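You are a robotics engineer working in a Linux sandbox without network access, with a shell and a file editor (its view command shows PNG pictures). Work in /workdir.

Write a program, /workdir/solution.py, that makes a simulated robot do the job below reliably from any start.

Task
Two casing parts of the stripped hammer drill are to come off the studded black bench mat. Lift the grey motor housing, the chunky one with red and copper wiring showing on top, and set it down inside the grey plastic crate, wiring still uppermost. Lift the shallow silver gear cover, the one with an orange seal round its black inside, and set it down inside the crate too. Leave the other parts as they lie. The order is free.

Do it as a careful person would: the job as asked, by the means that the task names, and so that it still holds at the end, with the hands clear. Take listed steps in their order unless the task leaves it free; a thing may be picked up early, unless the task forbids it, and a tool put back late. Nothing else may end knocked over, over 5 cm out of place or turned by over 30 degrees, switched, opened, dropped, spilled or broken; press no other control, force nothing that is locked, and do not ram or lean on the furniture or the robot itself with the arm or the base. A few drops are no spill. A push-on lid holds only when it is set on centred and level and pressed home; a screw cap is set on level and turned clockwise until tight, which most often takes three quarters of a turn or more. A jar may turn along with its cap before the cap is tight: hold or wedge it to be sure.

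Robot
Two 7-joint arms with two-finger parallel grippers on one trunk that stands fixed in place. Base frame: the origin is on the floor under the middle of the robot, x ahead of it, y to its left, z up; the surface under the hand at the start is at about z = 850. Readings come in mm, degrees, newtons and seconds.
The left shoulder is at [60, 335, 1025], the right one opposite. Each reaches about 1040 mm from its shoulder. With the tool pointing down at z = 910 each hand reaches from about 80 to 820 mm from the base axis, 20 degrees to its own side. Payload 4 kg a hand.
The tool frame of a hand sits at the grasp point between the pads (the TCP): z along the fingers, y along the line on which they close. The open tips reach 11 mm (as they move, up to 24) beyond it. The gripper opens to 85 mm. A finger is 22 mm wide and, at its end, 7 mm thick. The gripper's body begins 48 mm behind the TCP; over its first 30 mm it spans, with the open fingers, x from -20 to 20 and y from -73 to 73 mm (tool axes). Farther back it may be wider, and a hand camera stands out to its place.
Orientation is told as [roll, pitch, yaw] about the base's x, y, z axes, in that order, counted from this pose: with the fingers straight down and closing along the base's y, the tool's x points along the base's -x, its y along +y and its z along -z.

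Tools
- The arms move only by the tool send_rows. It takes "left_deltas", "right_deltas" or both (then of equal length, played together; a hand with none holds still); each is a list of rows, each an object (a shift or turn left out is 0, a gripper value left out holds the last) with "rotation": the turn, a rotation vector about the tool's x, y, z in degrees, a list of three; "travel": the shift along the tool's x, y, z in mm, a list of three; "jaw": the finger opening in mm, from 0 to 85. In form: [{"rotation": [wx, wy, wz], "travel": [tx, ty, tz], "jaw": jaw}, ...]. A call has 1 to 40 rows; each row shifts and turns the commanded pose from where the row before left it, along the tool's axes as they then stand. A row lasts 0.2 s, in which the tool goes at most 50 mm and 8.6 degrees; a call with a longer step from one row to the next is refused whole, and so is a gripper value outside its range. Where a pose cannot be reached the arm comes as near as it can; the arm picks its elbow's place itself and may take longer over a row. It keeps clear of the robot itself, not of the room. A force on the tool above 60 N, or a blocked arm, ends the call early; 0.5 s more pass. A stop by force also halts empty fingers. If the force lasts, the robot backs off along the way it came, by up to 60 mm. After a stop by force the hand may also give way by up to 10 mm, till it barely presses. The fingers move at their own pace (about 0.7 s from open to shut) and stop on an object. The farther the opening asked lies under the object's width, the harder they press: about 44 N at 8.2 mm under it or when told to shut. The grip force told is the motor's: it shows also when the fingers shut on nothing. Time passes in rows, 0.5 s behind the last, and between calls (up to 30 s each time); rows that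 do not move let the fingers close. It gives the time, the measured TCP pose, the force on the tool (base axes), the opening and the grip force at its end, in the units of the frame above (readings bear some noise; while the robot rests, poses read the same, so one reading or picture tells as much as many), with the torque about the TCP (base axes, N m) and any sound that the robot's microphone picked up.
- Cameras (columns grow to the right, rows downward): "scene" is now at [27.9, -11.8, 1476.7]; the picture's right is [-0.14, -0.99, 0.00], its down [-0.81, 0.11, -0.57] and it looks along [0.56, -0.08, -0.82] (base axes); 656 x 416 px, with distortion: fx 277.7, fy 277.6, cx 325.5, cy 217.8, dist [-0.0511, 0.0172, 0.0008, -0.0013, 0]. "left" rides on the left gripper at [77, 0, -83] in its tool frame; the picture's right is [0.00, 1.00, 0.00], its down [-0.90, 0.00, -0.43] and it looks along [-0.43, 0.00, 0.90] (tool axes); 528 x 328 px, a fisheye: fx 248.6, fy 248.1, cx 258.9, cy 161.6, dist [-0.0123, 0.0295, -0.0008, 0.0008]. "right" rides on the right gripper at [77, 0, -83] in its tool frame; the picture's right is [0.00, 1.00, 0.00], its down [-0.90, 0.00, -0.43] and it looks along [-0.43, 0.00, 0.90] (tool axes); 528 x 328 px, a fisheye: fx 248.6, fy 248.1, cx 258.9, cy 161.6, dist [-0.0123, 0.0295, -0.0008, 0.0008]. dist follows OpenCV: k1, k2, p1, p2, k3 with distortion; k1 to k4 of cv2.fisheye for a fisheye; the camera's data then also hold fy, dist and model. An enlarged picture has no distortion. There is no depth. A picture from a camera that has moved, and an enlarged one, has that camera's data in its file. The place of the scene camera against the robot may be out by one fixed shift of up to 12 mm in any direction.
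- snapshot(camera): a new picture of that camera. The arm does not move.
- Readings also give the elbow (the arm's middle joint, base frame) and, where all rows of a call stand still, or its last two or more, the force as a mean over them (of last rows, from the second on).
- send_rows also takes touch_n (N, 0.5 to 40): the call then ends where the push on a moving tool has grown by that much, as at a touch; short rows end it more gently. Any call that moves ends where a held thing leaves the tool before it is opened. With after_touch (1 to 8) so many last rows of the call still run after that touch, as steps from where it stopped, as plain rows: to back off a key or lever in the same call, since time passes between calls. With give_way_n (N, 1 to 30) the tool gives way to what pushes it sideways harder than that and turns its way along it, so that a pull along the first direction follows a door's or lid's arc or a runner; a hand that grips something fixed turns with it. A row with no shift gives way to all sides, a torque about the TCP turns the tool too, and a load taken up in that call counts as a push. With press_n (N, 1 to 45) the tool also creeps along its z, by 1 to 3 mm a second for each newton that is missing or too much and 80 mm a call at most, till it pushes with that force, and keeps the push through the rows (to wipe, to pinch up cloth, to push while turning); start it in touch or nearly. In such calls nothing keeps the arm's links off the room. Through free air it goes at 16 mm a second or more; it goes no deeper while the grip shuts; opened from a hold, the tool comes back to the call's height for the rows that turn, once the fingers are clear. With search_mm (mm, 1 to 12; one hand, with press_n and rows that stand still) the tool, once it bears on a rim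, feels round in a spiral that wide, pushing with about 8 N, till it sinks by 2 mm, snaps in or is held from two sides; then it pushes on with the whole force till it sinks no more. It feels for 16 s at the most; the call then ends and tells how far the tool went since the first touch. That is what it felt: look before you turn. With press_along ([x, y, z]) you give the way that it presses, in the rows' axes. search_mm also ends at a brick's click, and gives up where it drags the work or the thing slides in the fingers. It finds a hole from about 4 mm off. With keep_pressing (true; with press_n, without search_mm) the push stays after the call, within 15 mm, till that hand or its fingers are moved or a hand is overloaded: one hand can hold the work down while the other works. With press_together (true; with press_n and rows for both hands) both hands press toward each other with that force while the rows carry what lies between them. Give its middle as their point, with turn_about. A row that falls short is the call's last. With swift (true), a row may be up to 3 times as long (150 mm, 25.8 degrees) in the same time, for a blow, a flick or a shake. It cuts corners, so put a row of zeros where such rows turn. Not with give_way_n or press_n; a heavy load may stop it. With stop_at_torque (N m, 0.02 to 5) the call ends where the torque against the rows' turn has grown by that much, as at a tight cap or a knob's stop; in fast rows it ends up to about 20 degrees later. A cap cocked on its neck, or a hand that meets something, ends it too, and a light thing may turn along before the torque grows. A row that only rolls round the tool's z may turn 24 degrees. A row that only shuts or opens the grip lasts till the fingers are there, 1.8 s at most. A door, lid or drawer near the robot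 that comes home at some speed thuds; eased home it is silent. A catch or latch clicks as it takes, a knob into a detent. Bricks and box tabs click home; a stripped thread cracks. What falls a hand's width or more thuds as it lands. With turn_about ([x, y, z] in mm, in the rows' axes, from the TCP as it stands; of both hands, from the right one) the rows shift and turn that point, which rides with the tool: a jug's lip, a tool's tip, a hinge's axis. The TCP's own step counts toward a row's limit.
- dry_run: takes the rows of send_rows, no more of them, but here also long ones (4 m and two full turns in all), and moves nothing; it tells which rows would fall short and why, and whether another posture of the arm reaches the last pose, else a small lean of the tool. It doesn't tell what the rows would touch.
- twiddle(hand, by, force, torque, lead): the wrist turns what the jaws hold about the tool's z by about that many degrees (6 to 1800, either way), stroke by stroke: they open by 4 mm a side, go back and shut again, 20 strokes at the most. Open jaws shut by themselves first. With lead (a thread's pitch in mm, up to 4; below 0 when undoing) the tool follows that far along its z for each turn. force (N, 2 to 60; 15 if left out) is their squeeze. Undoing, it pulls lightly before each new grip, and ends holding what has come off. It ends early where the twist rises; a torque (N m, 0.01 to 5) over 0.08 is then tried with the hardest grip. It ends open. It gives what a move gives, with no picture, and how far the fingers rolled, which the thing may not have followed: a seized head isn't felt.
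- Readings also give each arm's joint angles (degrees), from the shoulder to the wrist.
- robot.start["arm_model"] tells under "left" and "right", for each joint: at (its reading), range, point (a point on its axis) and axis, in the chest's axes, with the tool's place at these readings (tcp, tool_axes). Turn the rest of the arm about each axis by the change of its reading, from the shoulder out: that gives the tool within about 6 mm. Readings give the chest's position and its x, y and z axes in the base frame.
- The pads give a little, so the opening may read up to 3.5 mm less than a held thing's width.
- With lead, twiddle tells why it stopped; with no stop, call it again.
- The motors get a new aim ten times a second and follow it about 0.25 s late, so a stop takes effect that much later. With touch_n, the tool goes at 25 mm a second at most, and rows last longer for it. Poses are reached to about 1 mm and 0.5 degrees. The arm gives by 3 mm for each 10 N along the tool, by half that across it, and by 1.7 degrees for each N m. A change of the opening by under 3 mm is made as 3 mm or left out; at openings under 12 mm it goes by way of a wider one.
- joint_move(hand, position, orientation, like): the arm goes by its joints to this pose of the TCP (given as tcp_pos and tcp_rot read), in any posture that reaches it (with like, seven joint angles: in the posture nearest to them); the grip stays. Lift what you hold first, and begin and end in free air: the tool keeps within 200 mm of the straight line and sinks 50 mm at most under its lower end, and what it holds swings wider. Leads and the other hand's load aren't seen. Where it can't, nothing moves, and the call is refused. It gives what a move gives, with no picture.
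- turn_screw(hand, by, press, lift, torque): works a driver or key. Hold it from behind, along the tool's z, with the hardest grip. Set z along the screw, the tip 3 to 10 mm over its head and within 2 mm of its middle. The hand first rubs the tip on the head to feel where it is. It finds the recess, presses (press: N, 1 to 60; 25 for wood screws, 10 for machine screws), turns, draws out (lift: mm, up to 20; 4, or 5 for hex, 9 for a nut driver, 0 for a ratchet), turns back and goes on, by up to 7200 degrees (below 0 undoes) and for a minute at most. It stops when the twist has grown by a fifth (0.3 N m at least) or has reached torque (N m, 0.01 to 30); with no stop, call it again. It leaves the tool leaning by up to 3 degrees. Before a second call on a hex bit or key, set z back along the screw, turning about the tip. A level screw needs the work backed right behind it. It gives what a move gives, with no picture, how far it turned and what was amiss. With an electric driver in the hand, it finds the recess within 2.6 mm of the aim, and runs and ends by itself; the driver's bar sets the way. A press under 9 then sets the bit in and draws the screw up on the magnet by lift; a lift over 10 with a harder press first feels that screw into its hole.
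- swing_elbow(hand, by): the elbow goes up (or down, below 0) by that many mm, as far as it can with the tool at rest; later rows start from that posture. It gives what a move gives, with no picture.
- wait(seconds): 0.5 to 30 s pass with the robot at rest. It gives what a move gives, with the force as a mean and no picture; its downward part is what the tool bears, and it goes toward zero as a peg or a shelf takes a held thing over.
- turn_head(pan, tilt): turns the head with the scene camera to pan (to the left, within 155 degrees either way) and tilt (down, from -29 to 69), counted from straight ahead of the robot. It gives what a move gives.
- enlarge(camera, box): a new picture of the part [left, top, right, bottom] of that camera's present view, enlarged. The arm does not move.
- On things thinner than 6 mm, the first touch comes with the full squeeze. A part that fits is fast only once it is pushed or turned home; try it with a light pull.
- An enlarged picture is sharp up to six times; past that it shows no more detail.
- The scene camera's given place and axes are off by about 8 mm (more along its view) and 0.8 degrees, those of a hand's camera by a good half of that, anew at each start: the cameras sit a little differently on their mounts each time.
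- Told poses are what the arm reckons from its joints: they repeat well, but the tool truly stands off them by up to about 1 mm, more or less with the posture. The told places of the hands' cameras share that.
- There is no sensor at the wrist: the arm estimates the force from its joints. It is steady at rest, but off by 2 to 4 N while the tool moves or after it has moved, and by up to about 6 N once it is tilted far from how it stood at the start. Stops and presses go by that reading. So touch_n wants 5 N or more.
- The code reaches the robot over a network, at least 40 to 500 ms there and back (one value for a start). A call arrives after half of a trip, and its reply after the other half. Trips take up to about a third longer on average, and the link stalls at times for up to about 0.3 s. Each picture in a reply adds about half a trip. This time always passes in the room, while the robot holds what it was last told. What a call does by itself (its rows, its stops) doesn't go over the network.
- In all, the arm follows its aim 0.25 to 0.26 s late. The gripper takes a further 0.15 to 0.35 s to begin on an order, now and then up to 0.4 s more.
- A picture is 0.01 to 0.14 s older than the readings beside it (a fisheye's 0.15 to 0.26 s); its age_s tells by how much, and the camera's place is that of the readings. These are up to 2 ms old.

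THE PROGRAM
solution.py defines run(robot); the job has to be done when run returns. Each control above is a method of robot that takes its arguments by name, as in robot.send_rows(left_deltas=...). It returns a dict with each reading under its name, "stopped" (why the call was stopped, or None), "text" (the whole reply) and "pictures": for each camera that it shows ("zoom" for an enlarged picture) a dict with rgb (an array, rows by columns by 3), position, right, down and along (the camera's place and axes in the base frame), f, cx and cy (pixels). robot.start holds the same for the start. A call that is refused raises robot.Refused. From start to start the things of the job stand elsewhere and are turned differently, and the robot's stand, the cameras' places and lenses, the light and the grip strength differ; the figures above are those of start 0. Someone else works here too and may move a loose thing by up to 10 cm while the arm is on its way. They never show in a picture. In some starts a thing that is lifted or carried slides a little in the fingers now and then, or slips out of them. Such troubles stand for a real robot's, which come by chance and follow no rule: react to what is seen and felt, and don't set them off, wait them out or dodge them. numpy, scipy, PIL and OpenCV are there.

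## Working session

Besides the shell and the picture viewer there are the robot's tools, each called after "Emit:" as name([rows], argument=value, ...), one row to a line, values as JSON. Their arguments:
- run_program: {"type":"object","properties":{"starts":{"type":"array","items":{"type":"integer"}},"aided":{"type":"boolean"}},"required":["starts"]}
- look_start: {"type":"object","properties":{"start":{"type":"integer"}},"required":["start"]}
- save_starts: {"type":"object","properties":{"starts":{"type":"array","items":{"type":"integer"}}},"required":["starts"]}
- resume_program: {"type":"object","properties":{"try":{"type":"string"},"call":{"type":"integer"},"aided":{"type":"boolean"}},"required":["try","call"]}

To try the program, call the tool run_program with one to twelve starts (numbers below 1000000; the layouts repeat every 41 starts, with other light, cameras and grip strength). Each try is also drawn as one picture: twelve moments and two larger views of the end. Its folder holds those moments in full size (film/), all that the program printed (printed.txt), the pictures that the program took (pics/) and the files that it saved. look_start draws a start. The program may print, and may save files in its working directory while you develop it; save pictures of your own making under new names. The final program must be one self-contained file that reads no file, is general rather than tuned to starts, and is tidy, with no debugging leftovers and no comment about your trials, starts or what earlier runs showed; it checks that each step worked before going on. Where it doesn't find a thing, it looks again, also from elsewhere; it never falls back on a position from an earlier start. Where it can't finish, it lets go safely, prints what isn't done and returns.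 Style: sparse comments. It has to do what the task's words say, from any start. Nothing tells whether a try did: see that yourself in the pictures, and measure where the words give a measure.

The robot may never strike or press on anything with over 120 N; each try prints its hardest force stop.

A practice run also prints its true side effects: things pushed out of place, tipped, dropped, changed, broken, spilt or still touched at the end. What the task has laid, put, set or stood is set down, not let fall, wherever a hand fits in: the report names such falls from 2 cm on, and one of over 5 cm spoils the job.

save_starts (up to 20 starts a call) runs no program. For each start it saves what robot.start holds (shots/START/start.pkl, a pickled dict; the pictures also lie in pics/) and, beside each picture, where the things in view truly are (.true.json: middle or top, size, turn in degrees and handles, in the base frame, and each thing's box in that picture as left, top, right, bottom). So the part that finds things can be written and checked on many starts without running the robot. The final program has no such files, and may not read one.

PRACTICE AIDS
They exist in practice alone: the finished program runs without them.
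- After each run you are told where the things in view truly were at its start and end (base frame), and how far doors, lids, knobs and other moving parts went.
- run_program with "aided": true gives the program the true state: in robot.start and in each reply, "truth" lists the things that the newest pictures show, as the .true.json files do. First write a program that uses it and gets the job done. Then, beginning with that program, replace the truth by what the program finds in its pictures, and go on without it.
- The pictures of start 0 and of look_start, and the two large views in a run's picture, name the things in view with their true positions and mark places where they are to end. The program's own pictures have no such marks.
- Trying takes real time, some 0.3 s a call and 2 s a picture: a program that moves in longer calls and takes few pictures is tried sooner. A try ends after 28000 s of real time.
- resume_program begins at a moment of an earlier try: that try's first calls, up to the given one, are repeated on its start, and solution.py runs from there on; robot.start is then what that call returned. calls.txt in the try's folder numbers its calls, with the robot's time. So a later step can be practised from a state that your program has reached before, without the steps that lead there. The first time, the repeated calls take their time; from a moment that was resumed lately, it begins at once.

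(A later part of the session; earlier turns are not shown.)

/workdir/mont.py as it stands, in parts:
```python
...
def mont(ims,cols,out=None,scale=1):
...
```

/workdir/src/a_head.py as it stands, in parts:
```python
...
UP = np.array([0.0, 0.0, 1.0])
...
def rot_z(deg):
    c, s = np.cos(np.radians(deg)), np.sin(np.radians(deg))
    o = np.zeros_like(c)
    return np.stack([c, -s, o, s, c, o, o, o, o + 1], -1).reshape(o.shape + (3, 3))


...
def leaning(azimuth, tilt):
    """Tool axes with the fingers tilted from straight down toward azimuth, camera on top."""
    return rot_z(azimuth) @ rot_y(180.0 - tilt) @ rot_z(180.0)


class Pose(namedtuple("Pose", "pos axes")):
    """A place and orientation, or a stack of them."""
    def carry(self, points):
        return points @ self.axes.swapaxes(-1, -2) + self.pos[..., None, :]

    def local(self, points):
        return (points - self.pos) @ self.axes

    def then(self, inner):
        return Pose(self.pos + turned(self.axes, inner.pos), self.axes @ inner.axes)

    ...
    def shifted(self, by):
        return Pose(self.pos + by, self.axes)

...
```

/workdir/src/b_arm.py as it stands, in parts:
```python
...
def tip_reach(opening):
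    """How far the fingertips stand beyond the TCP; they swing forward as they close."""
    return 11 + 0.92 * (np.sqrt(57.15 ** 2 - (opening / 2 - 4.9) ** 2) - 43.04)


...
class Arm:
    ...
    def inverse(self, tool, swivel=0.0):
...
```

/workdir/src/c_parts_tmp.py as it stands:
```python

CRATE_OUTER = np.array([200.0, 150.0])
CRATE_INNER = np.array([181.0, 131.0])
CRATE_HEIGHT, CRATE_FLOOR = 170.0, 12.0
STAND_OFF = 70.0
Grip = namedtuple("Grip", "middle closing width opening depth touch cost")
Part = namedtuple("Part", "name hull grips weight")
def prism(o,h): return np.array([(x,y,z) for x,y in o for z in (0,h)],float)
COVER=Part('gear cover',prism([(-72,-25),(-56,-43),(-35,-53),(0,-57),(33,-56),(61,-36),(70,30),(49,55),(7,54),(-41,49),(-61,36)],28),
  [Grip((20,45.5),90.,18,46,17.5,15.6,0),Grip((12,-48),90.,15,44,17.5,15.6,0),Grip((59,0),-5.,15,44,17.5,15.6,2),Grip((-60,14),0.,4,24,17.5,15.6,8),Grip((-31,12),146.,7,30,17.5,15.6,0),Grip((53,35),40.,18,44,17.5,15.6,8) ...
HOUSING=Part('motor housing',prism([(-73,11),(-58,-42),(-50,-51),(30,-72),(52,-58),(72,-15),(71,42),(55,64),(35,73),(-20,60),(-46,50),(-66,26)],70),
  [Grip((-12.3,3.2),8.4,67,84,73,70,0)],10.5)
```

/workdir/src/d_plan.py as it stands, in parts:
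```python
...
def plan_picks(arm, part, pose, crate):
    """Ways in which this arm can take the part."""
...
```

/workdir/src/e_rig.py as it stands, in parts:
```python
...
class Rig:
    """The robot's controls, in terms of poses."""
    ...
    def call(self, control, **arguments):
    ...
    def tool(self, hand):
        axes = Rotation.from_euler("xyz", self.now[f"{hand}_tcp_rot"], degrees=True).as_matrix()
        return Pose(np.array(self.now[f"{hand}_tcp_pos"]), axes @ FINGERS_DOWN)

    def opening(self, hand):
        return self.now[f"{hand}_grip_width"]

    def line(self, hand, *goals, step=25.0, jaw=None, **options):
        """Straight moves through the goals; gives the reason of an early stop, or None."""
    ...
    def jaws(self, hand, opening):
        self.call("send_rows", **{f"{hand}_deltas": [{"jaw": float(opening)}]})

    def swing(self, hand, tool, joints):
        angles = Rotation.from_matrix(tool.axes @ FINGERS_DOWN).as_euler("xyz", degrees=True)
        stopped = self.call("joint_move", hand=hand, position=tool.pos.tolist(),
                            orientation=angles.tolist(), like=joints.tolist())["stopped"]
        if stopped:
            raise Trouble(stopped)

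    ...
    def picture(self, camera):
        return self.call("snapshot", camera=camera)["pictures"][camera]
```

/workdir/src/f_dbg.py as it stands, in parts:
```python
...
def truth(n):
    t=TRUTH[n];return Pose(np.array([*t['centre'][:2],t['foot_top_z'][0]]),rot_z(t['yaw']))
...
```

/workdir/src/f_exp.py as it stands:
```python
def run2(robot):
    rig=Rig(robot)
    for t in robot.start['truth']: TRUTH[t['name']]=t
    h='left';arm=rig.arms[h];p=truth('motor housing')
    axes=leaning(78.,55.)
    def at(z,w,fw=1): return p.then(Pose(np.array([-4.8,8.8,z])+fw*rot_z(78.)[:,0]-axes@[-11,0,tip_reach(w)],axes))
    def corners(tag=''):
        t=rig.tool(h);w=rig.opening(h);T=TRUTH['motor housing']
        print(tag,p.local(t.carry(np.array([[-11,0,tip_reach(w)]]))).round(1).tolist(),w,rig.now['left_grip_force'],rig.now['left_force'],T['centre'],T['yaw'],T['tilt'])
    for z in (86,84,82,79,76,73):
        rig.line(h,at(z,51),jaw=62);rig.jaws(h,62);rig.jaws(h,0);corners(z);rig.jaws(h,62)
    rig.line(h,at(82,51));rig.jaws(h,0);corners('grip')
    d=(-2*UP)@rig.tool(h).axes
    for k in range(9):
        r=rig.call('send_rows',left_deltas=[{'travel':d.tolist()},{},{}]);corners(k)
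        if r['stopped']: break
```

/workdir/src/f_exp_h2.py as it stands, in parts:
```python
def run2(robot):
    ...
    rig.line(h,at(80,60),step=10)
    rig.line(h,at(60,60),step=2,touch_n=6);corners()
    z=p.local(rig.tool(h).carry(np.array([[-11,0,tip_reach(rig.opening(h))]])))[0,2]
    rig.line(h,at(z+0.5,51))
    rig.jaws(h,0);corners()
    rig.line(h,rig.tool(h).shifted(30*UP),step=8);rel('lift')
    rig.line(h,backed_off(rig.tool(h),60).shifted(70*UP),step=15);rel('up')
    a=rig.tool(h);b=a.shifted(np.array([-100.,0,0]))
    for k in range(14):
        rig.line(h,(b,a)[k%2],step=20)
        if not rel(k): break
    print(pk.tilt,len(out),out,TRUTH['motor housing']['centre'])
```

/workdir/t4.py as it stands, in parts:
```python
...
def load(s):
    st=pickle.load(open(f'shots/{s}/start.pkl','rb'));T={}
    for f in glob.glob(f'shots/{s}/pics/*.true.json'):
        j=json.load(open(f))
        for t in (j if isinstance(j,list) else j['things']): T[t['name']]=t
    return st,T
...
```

```bash
cd /workdir/src; python3 - <<'E'
s=open('f_exp.py').read()
a=s.index("    for z in (86");b=s.index("    d=(-2")
s=s[:a]+s[b:].replace("-2*UP","-4*UP").replace("range(9)","range(14)")
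open('f_exp.py','w').write(s)
E
cat a_head.py c_parts_tmp.py b_arm.py d_plan.py e_rig.py f_dbg.py f_exp.py > ../solution.py
```

```text
(no output)
```

Emit:
resume_program(try="016_start13", call=35, aided=true)

```text
start 13: the program ran to its end; ended at 68 s after 10 calls; force stops 0; side effects: motor housing is still touched; picture: runs/017_start13/film.png
truly, at the start (base frame, mm): motor housing middle [872.0, 136.0, 894.0], turned -90.0 degrees; parts crate top [366.0, -290.0, 862.0], turned 88.0 degrees; gear cover middle [921.0, -174.0, 865.0], turned 86.0 degrees; finished-work crate middle [366.0, -290.0, 935.0], turned 88.0 degrees; small digital scale tare button middle [439.0, 585.0, 759.0], slid to -0.0 (shut 0.0, open 2.0); hammer cord middle [630.0, 376.0, 862.0]; hammer gear case middle [670.0, -44.0, 894.0], turned -67.0 degrees; crank gear in the case middle [614.0, 56.0, 917.0], turned to -0.0 degrees (shut 0.0, open 360.0); small digital scale middle [525.0, 640.0, 749.0], turned -90.0 degrees
truly, at the end (base frame, mm): motor housing middle [872.0, 135.0, 894.0], turned -88.0 degrees; parts crate top [366.0, -290.0, 862.0], turned 88.0 degrees; gear cover middle [921.0, -174.0, 865.0], turned 86.0 degrees; ribbed clamp block middle [809.0, 227.0, 858.0], turned -90.0 degrees; 150 mm driver bit middle [998.0, 95.0, 853.0], turned -75.0 degrees; long hex bolt middle [768.0, 233.0, 856.0], turned -116.0 degrees; motor cover middle [925.0, -13.0, 873.0], turned -90.0 degrees; 160 mm driver bit middle [935.0, 2.0, 853.0], turned 87.0 degrees; finished-work crate middle [366.0, -290.0, 935.0], turned 88.0 degrees; hammer armature middle [696.0, 109.0, 893.0], turned to -0.0 degrees (shut 0.0, open 360.0); thick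 185 mm driver bit middle [1040.0, 119.0, 853.0], turned -43.0 degrees; hammer side handle middle [939.0, 287.0, 869.0], turned -90.0 degrees; rubber grommet middle [844.0, 314.0, 857.0], turned -62.0 degrees; flat steel drift middle [1035.0, 66.0, 853.0], turned -62.0 degrees; thin 185 mm driver bit middle [1004.0, 29.0, 853.0], turned 111.0 degrees; oval bearing flange middle [789.0, 309.0, 856.0], turned -90.0 degrees
truly, parts that move: small digital scale tare button slides from 0 (shut) to 2 (open) mm: -0 at the start, -0 to -0 on the way, -0 at the end; crank gear in the case turns from 0 (shut) to 360 (open) degrees: -0 at the start, -0 to -0 on the way, -0 at the end; hammer armature turns from 0 (shut) to 360 (open) degrees: -0 at the start, -0 to -0 on the way, -0 at the end
0 [[-3.4, 9.7, 82.1]] 50.7 20.9 [-6.2, -8.4, 13.3] [872.0, 135.0, 894.0] -88.0 0
1 [[-3.2, 9.8, 81.9]] 50.7 21.1 [-8.1, -8.2, 16.8] [872.0, 135.0, 894.0] -88.0 0
2 [[-2.9, 10.1, 79.9]] 51.3 20.6 [-6.3, -7.9, 17.3] [872.0, 135.0, 894.0] -88.0 0
3 [[-2.9, 10.9, 77.4]] 51.7 21.0 [-5.1, -7.8, 18.2] [872.0, 135.0, 894.0] -88.0 0
4 [[-2.9, 11.6, 72.0]] 52.0 21.0 [-1.9, -8.6, 19.0] [872.0, 135.0, 894.0] -88.0 0
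5 [[-2.7, 11.9, 70.6]] 52.4 21.0 [-3.6, -8.3, 21.2] [872.0, 135.0, 894.0] -88.0 0
6 [[-2.7, 11.9, 70.5]] 52.4 20.7 [-5.6, -7.8, 25.2] [872.0, 135.0, 894.0] -88.0 0
7 [[-2.7, 11.9, 70.4]] 52.4 20.6 [-6.7, -8.0, 29.2] [872.0, 135.0, 894.0] -88.0 0
8 [[-2.8, 11.8, 70.2]] 52.4 21.0 [-8.1, -7.7, 32.9] [872.0, 135.0, 894.0] -88.0 0
67.7 send_rows left [872.6, 140.4, 940.1] [-1.3, 58.1, 166.6] F [-3.5, -6.5, 0.4] [0.48, -0.43, 0.53] w 52.4 20.8 q [44, 65, 66, 79, -118, 37, 75] stopped in row 3 (left hand): the arm was blocked; the commanded pose is now the measured one 
9 [[-2.8, 11.8, 70.1]] 52.4 20.8 [-3.5, -6.5, 0.4] [872.0, 135.0, 894.0] -88.0 0
```

```bash
cd /workdir/src; cat > f_exp.py <<'E'
def run2(robot):
    rig=Rig(robot)
    for t in robot.start['truth']: TRUTH[t['name']]=t
    h='left';arm=rig.arms[h];p=truth('motor housing')
    def corners(tag=''):
        t=rig.tool(h);w=rig.opening(h);T=TRUTH['motor housing']
        print(tag,rig.now['time_s'],p.local(t.carry(np.array([[-11,0,tip_reach(w)]]))).round(1).tolist(),w,rig.now['left_force'],T['centre'],T['yaw'],T['tilt'],T['foot_top_z'])
    corners()
    d=(4*UP)@rig.tool(h).axes
    for k in range(16):
        r=rig.call('send_rows',left_deltas=[{'travel':(d/2).tolist()}]*2);corners(k)
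        if r['stopped']: break
E
cat a_head.py c_parts_tmp.py b_arm.py d_plan.py e_rig.py f_dbg.py f_exp.py > ../solution.py; cat ../runs/015_start7/calls.txt; grep -l handle ../shots/*/pics/*.true.json | head -2; python3 -c "
import json
for t in json.load(open('/workdir/shots/3/pics/000_scene.true.json'))['things']:
    if t['name'] in('motor housing','gear cover'): print(t)"
```

```text
1 10.5 s joint_move
2 10.9 s snapshot
3 12.8 s send_rows
4 14.2 s send_rows
5 16.8 s send_rows
6 18.0 s send_rows
7 20.0 s send_rows
8 22.6 s send_rows
9 23.6 s send_rows
10 25.9 s send_rows
../shots/0/pics/000_left.true.json
../shots/0/pics/000_right.true.json
{'name': 'motor housing', 'centre': [772.0, 186.0, 894.0], 'size': [144.0, 144.0, 88.0], 'yaw': -90.0, 'tilt': 0, 'foot_top_z': [850.0, 938.0], 'box': [121, 117, 187, 169]}
{'name': 'gear cover', 'centre': [790.0, -147.0, 865.0], 'size': [141.0, 113.0, 31.0], 'yaw': 29.0, 'tilt': 0, 'foot_top_z': [850.0, 881.0], 'box': [252, 94, 305, 129]}
```

Emit:
resume_program(try="015_start7", call=7, aided=true)

```text
start 7: the program ran to its end; ended at 32 s after 8 calls; force stops 0; side effects: motor housing was let fall 3 cm into its place; picture: runs/018_start7/film.png
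truly, at the start (base frame, mm): motor housing middle [822.0, 236.0, 894.0], turned -90.0 degrees; parts crate top [363.0, -343.0, 862.0], turned 90.0 degrees; gear cover middle [828.0, -46.0, 865.0], turned -90.0 degrees; hammer cord middle [580.0, 476.0, 862.0]; finished-work crate middle [363.0, -343.0, 935.0], turned 90.0 degrees; cord clamp middle [654.0, 430.0, 853.0], turned -90.0 degrees; small digital scale tare button middle [389.0, 685.0, 759.0], slid to -0.0 (shut 0.0, open 2.0); hammer plug middle [537.0, 315.0, 866.0], turned -60.0 degrees; small digital scale middle [475.0, 740.0, 749.0], turned -90.0 degrees; 27 mm case screw middle [702.0, 395.0, 854.0], turned 81.0 degrees; oval bearing flange middle [739.0, 409.0, 856.0], turned -90.0 degrees; wired suppressor middle [765.0, 445.0, 857.0], turned -90.0 degrees; long hex bolt middle [718.0, 333.0, 856.0], turned -116.0 degrees; rubber grommet middle [794.0, 414.0, 857.0], turned -62.0 degrees; hammer rear handle middle [828.0, 534.0, 879.0], turned -90.0 degrees; hammer trigger middle [843.0, 493.0, 883.0], slid to -0.0 (shut 0.0, open 5.0)
truly, at the end (base frame, mm): motor housing middle [834.0, 236.0, 894.0], turned -88.0 degrees; parts crate top [363.0, -343.0, 862.0], turned 90.0 degrees; gear cover middle [828.0, -46.0, 865.0], turned -90.0 degrees; flange screw middle [791.0, 136.0, 856.0], turned -150.0 degrees; ribbed clamp block middle [759.0, 327.0, 858.0], turned -90.0 degrees; 150 mm driver bit middle [948.0, 195.0, 853.0], turned -75.0 degrees; long hex bolt middle [718.0, 333.0, 856.0], turned -116.0 degrees; motor cover middle [875.0, 87.0, 873.0], turned -90.0 degrees; 160 mm driver bit middle [885.0, 102.0, 853.0], turned 87.0 degrees; thick 185 mm driver bit middle [990.0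, 219.0, 853.0], turned -43.0 degrees; hammer armature middle [646.0, 209.0, 893.0], turned to -0.0 degrees (shut 0.0, open 360.0); hammer side handle middle [889.0, 387.0, 869.0], turned -90.0 degrees; flange screw middle [742.0, 94.0, 856.0], turned 94.0 degrees; rubber grommet middle [794.0, 414.0, 857.0], turned -62.0 degrees; flat steel drift middle [985.0, 166.0, 853.0], turned -62.0 degrees; thin 185 mm driver bit middle [954.0, 129.0, 853.0], turned 111.0 degrees
truly, parts that move: small digital scale tare button slides from 0 (shut) to 2 (open) mm: -0 at the start, -0 to -0 on the way, -0 at the end; hammer trigger slides from 0 (shut) to 5 (open) mm: -0 at the start, -0 to -0 on the way, -0 at the end; hammer armature turns from 0 (shut) to 360 (open) degrees: -0 at the start, -0 to -0 on the way, -0 at the end
 20.0 [[-3.3, 9.7, 73.0]] 52.5 [-0.2, -2.3, 2.3] [822.0, 236.0, 894.0] -90.0 0 [850.0, 938.0]
0 21.4 [[-3.3, 9.7, 72.9]] 52.5 [1.0, -2.8, -1.9] [822.0, 236.0, 894.0] -90.0 0 [850.0, 938.0]
1 22.8 [[-3.6, 9.5, 72.9]] 52.5 [2.4, -2.2, -6.0] [822.0, 236.0, 894.0] -90.0 0 [850.0, 938.0]
2 24.2 [[-5.0, 10.4, 78.9]] 52.5 [-0.2, 0.3, -10.9] [825.0, 237.0, 899.0] -90.0 4 [849.0, 949.0]
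3 25.6 [[-4.0, 11.1, 82.8]] 52.5 [0.5, -0.7, -11.4] [828.0, 236.0, 903.0] -90.0 8 [848.0, 957.0]
4 27.9 [[-3.8, 10.2, 92.1]] 52.5 [1.1, -0.8, -10.2] [827.0, 236.0, 912.0] -90.0 9 [855.0, 968.0]
5 29.3 [[-4.4, 10.7, 96.2]] 52.5 [1.0, -0.9, -11.0] [828.0, 236.0, 916.0] -90.0 9 [860.0, 972.0]
6 30.8 [[-3.8, 11.2, 114.7]] 52.8 [1.0, -2.6, 1.9] [834.0, 236.0, 894.0] -88.0 0 [850.0, 938.0]
31.7 send_rows left [828.0, 240.8, 976.2] [0.3, 39.9, 168.3] F [2.8, -1.9, 0.9] [0.3, 0.31, 0.12] w 36.9 1.8 q [32, 53, 61, 71, -75, 50, 50] stopped in row 1 (left hand): the held thing left the tool; the commanded pose is now the measured one 
7 31.7 [[-3.5, 11.8, 101.9]] 36.9 [2.8, -1.9, 0.9] [834.0, 236.0, 894.0] -88.0 0 [850.0, 938.0]
```

```bash
cd /workdir; python3 - <<'E'
import pickle,mont,numpy as np
V=pickle.load(open('views.pkl','rb'))
R=[v for v in V if v[0]=='left']
for i,v in enumerate(R): print(i,np.round(v[3]['position']),np.round(v[3]['along'],2))
idx=np.argsort([v[3]['along'][2] for v in R])[::-1][:4];print(idx)
mont.mont([R[i][3]['rgb'][...,::-1].copy() for i in idx],2,'v/a.png',1.7)
E
```

```text
0 [ 773.  187. 1134.] [-0. -0. -1.]
1 [ 727.  197. 1129.] [ 0.21 -0.04 -0.98]
2 [ 666.  211. 1104.] [ 0.48 -0.11 -0.87]
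3 [ 716.  142. 1122.] [ 0.26  0.2  -0.94]
4 [ 761.  132. 1126.] [ 0.05  0.25 -0.97]
5 [ 695.   96. 1099.] [ 0.35  0.41 -0.84]
6 [ 784.  242. 1126.] [-0.05 -0.25 -0.97]
7 [ 740.  251. 1122.] [ 0.14 -0.29 -0.95]
8 [ 739.  303. 1097.] [ 0.15 -0.53 -0.84]
9 [ 742.  221. 1130.] [ 0.13 -0.16 -0.98]
10 [ 730.  170. 1130.] [ 0.2   0.07 -0.98]
11 [ 811.  178. 1130.] [-0.18  0.04 -0.98]
12 [ 828.  176. 1126.] [-0.25  0.05 -0.97]
[8 5 2 3]
```

View /workdir/v/a.png

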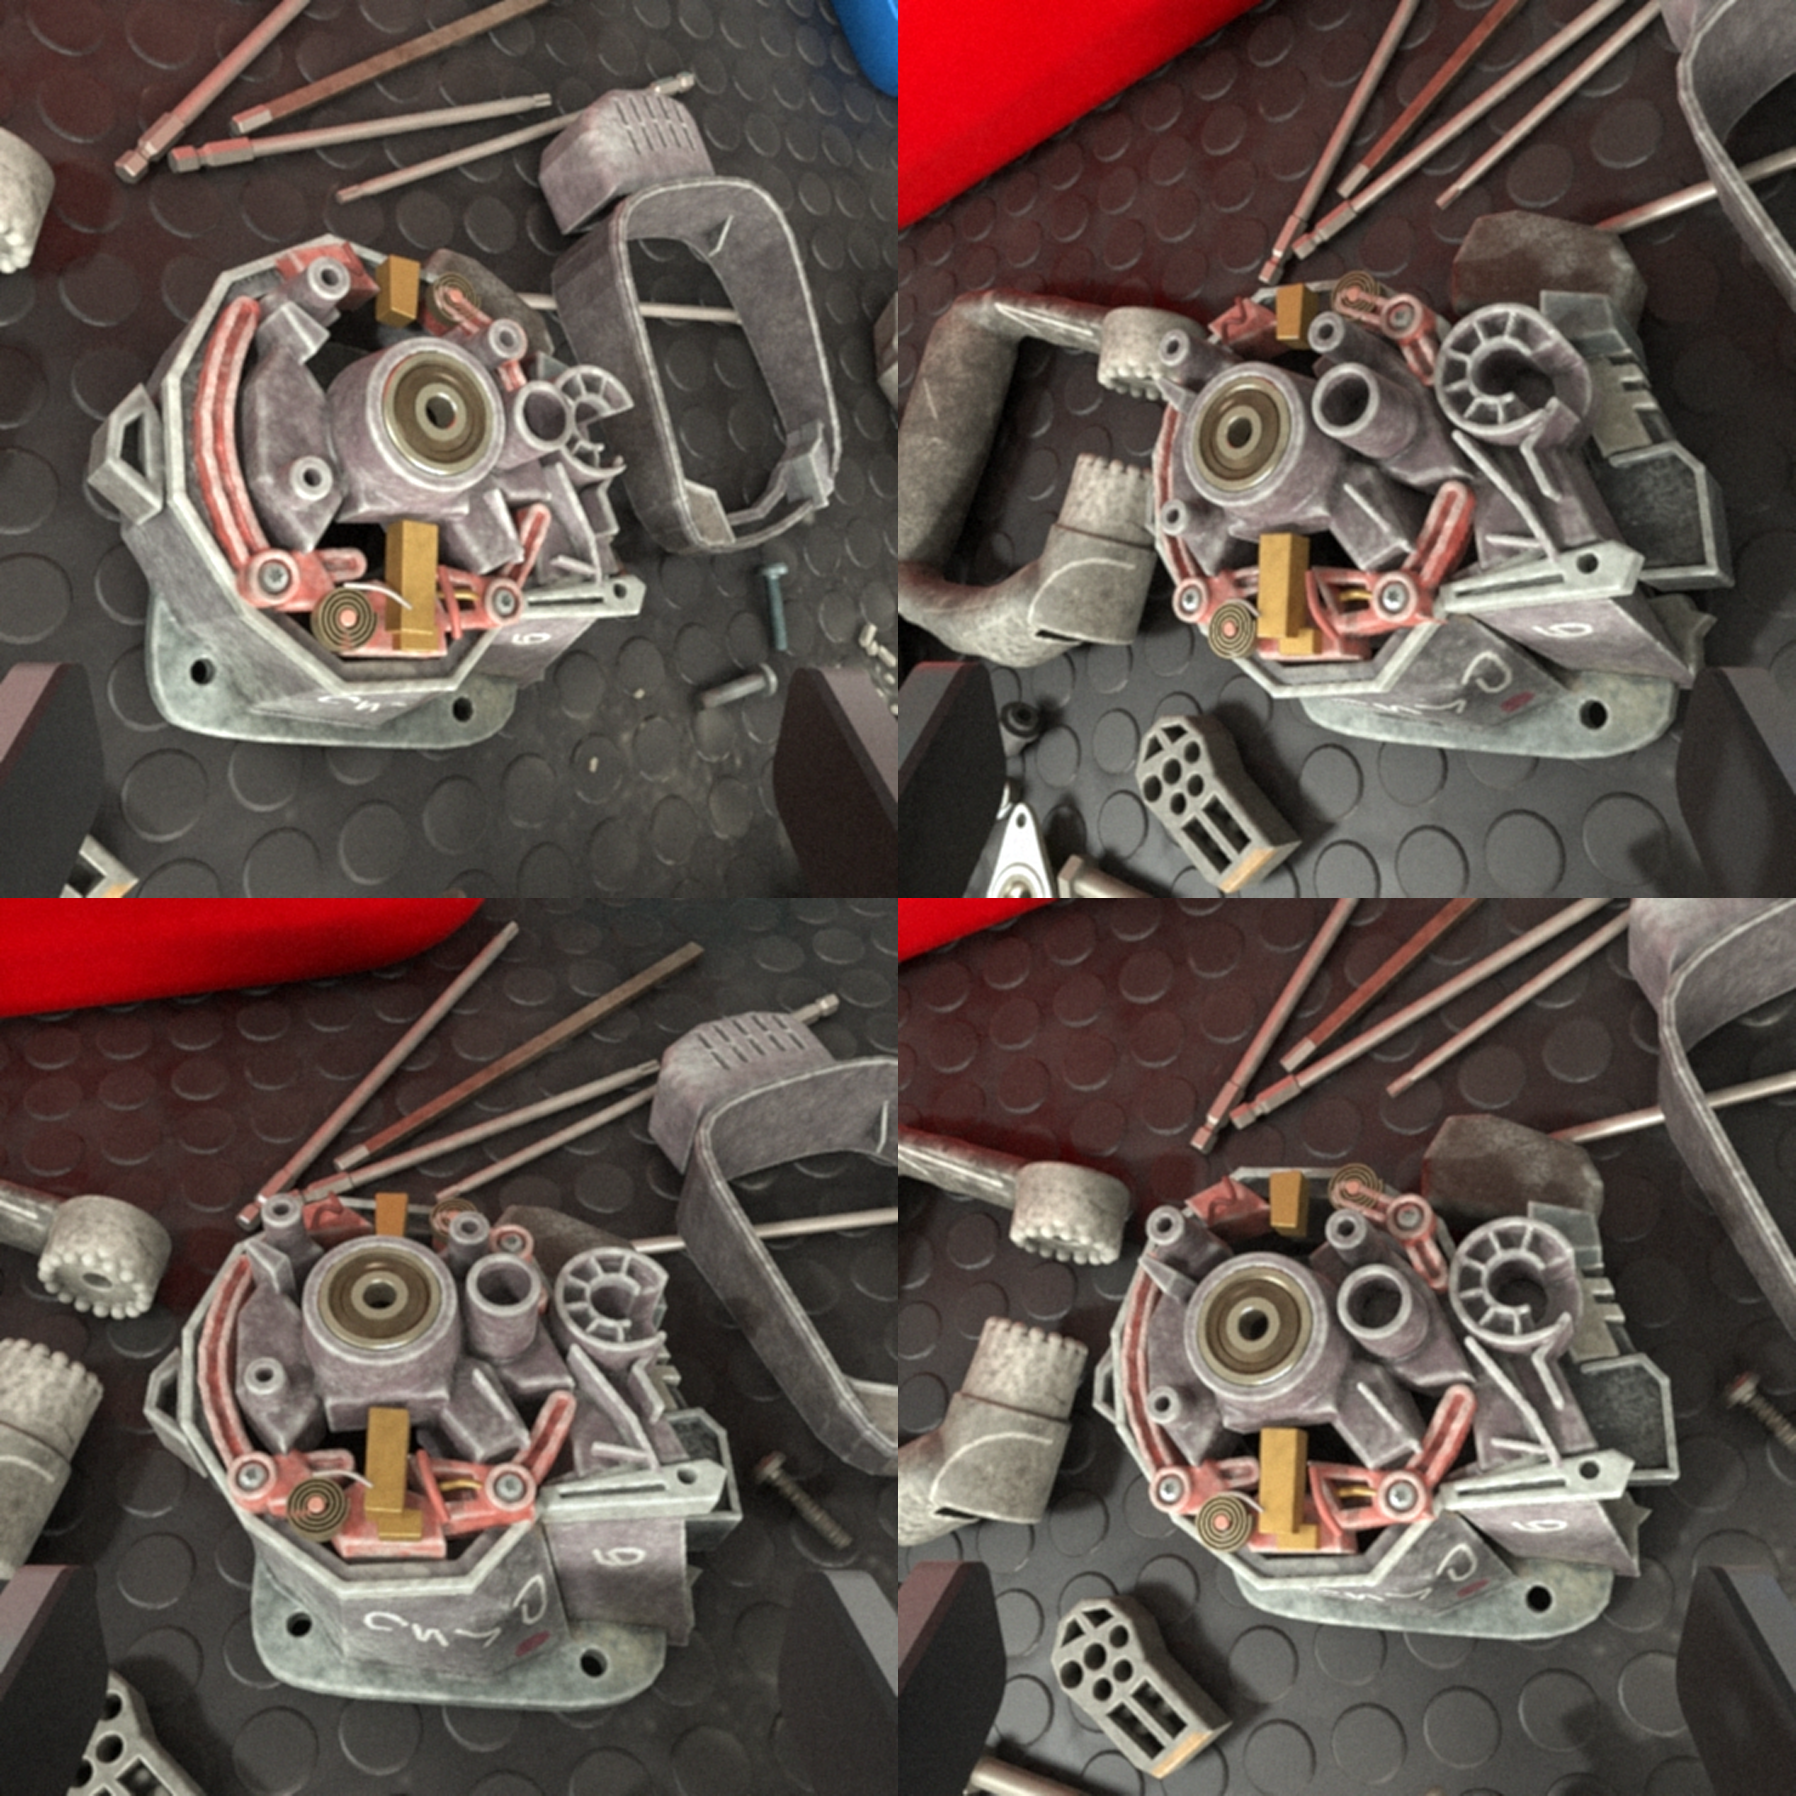

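```bash
cd /workdir/src; cat > f_exp.py <<'E'
def run2(robot):
    rig=Rig(robot)
    for t in robot.start['truth']: TRUTH[t['name']]=t
    h='left';last=None
    for k in range(90):
        d=np.array([12.*(-1,1)[k//8%2],0,0])@rig.tool(h).axes
        r=rig.call('send_rows',left_deltas=[{'travel':(d/3).tolist()}]*3)
        T=TRUTH['motor housing'];rel=rig.tool(h).local(np.array(T['centre'],float));w=rig.opening(h)
        if last is None or np.linalg.norm(rel-last[0])>1.5 or abs(w-last[1])>.15 or k%15==0:
            print(k,rig.now['time_s'],rel.round(1),T['tilt'],w,rig.now['left_grip_force'],rig.now['left_force']);last=rel,w
        if r['stopped']: break
E
cat a_head.py c_parts_tmp.py b_arm.py d_plan.py e_rig.py f_dbg.py f_exp.py > ../solution.py; cat ../runs/015_start2/calls.txt
```

```text
1 9.6 s joint_move
2 9.7 s snapshot
3 11.3 s send_rows
4 12.3 s send_rows
5 14.5 s send_rows
6 15.5 s send_rows
7 17.2 s send_rows
8 19.4 s send_rows
9 22.0 s send_rows
10 24.6 s send_rows
11 27.2 s send_rows
12 30.7 s send_rows
13 32.5 s send_rows
```

Emit:
resume_program(try="015_start2", call=9, aided=true)

```text
start 2: the program ran to its end; ended at 64 s after 32 calls; force stops 0; side effects: motor housing was dropped, not set down; motor housing was let fall 14 cm into its place; picture: runs/019_start2/film.png
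truly, at the start (base frame, mm): motor housing middle [772.0, 236.0, 894.0], turned -90.0 degrees; parts crate top [409.0, -325.0, 862.0], turned 178.0 degrees; gear cover middle [778.0, -46.0, 865.0], turned -90.0 degrees; hammer cord middle [530.0, 476.0, 862.0]; finished-work crate middle [409.0, -325.0, 935.0], turned 178.0 degrees; cord clamp middle [604.0, 430.0, 853.0], turned -90.0 degrees; hammer plug middle [487.0, 315.0, 866.0], turned -60.0 degrees; small digital scale tare button middle [339.0, 685.0, 759.0], slid to -0.0 (shut 0.0, open 2.0); 27 mm case screw middle [652.0, 395.0, 854.0], turned 81.0 degrees; small digital scale middle [425.0, 740.0, 749.0], turned -90.0 degrees; oval bearing flange middle [689.0, 409.0, 856.0], turned -90.0 degrees; wired suppressor middle [715.0, 445.0, 857.0], turned -90.0 degrees; hammer rear handle middle [778.0, 534.0, 879.0], turned -90.0 degrees; long hex bolt middle [668.0, 333.0, 856.0], turned -116.0 degrees; hammer trigger middle [793.0, 493.0, 883.0], slid to -0.0 (shut 0.0, open 5.0); rubber grommet middle [744.0, 414.0, 857.0], turned -62.0 degrees
truly, at the end (base frame, mm): motor housing middle [809.0, 215.0, 896.0], turned -64.0 degrees; parts crate top [409.0, -325.0, 862.0], turned 178.0 degrees; gear cover middle [778.0, -46.0, 865.0], turned -90.0 degrees; cordless detail sander middle [979.0, 282.0, 1081.0], turned 5.0 degrees; finished-work crate middle [409.0, -325.0, 935.0], turned 178.0 degrees; ribbed clamp block middle [709.0, 327.0, 858.0], turned -90.0 degrees; hammer armature middle [596.0, 209.0, 893.0], turned to -0.0 degrees (shut 0.0, open 360.0); flange screw middle [741.0, 136.0, 856.0], turned -150.0 degrees; long hex bolt middle [668.0, 333.0, 856.0], turned -116.0 degrees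; motor cover middle [825.0, 87.0, 873.0], turned -90.0 degrees; hammer side handle middle [839.0, 387.0, 869.0], turned -90.0 degrees; rubber grommet middle [744.0, 414.0, 857.0], turned -62.0 degrees; flange screw middle [692.0, 94.0, 856.0], turned 94.0 degrees; oval bearing flange middle [689.0, 409.0, 856.0], turned -90.0 degrees; 160 mm driver bit middle [835.0, 102.0, 853.0], turned 87.0 degrees; 27 mm case screw middle [652.0, 395.0, 854.0], turned 81.0 degrees
truly, parts that move: small digital scale tare button slides from 0 (shut) to 2 (open) mm: -0 at the start, -0 to -0 on the way, -0 at the end; hammer trigger slides from 0 (shut) to 5 (open) mm: -0 at the start, -0 to -0 on the way, -0 at the end; hammer armature turns from 0 (shut) to 360 (open) degrees: -0 at the start, -0 to -0 on the way, -0 at the end; crank gear in the case turns from 0 (shut) to 360 (open) degrees: -0 at the start, -0 to -0 on the way, -0 at the end
0 23.4 [-32.1   5.   43.7] 1 52.2 43.5 [-0.9, 1.4, -11.9]
15 43.2 [-32.4   5.1  44.3] 1 52.2 43.1 [-1.2, 1.6, -12.8]
16 44.4 [-31.4   5.1  47.8] 6 51.4 41.3 [-0.8, 0.6, -11.9]
18 46.9 [-29.3   4.8  51.7] 10 51.1 38.5 [0.4, 1.6, -12.2]
23 53.6 [-29.8   5.6  54.5] 13 49.6 44.2 [-0.3, 1.0, -12.9]
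30 62.2 [-30.    5.1  55.1] 13 49.6 44.0 [0.8, 0.8, -12.6]
63.5 send_rows left [752.9, 246.6, 1102.7] [0.5, 27.4, 168.0] F [-1.6, 2.5, -1.3] [-0.27, -0.16, -0.11] w 12.6 1.6 q [31, 44, 66, 55, -54, 77, 31] stopped in row 3 (left hand): the held thing left the tool; the commanded pose is now the measured one ['heard: thud']
31 63.5 [-40.4  18.4 212.1] 2 12.6 1.6 [-1.6, 2.5, -1.3]
```

```bash
cd /workdir/src; cat > f_exp.py <<'E'
def run2(robot):
    rig=Rig(robot)
    for t in robot.start['truth']: TRUTH[t['name']]=t
    h='left';arm=rig.arms[h];N='motor housing';p=truth(N)
    pk=max(plan_picks(arm,HOUSING,p,truth('finished-work crate')),key=lambda p:p.score)
    tilt=min(pk.tilt,50);az=84-max(tilt-30,0)*.35
    axes=leaning(az,tilt)
    def at(z,w,fw=0.5): return p.then(Pose(np.array([-4.8,8.6,z])+fw*rot_z(az)[:,0]-axes@[-11,0,tip_reach(w)],axes))
    def corner():
        w=rig.opening(h);return p.local(rig.tool(h).carry(np.array([[-11,0,tip_reach(w)]])))[0].round(1)
    v=at(120,60);rig.swing(h,v,arm.inverse(v,pk.swivel));rig.picture(h)
    for attempt in range(4):
        p=truth(N)
        rig.line(h,at(100,60),jaw=60)
        if np.linalg.norm(truth(N).pos-p.pos)>3: print('MOVED');continue
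        rig.line(h,at(80,60),step=10)
        rig.line(h,at(55,60),step=2,touch_n=6);c0=corner()
        rig.line(h,at(c0[2]-4,52));rig.jaws(h,0)
        print('tilt',tilt,'touch',c0,corner(),rig.opening(h),rig.now['left_grip_force'],rig.now['left_force'])
        st=rig.line(h,at(c0[2]+32,52),step=8);rig.call('wait',seconds=.5)
        if not st and rig.opening(h)>46 and TRUTH[N]['centre'][2]>905: break
        print('lost in lift',rig.opening(h));rig.jaws(h,60)
    out=[];dist=36
    def rel():
        t=TRUTH[N];T=rig.tool(h);w=rig.opening(h);c=T.carry(np.array([[-11,0,tip_reach(w)]]))[0]
        o=(round(dist),round(float(np.linalg.norm(c-t['centre'])),1),t['tilt'],w)
        if not out or abs(o[3]-out[-1][3])>.11 or abs(o[1]-out[-1][1])>1.4: out.append(o)
        return w>46
    rel();a=rig.tool(h);a=Pose(a.pos+[-50,0,80],a.axes);b=a.shifted(np.array([-100.,0,0]))
    for k in range(13):
        g=(a,b)[k%2];dist+=np.linalg.norm(g.pos-rig.tool(h).pos)
        rig.line(h,g,step=20)
        if not rel(): break
    print(round(dist),out)
E
cat a_head.py c_parts_tmp.py b_arm.py d_plan.py e_rig.py f_dbg.py f_exp.py > ../solution.py
```

```text
(no output)
```

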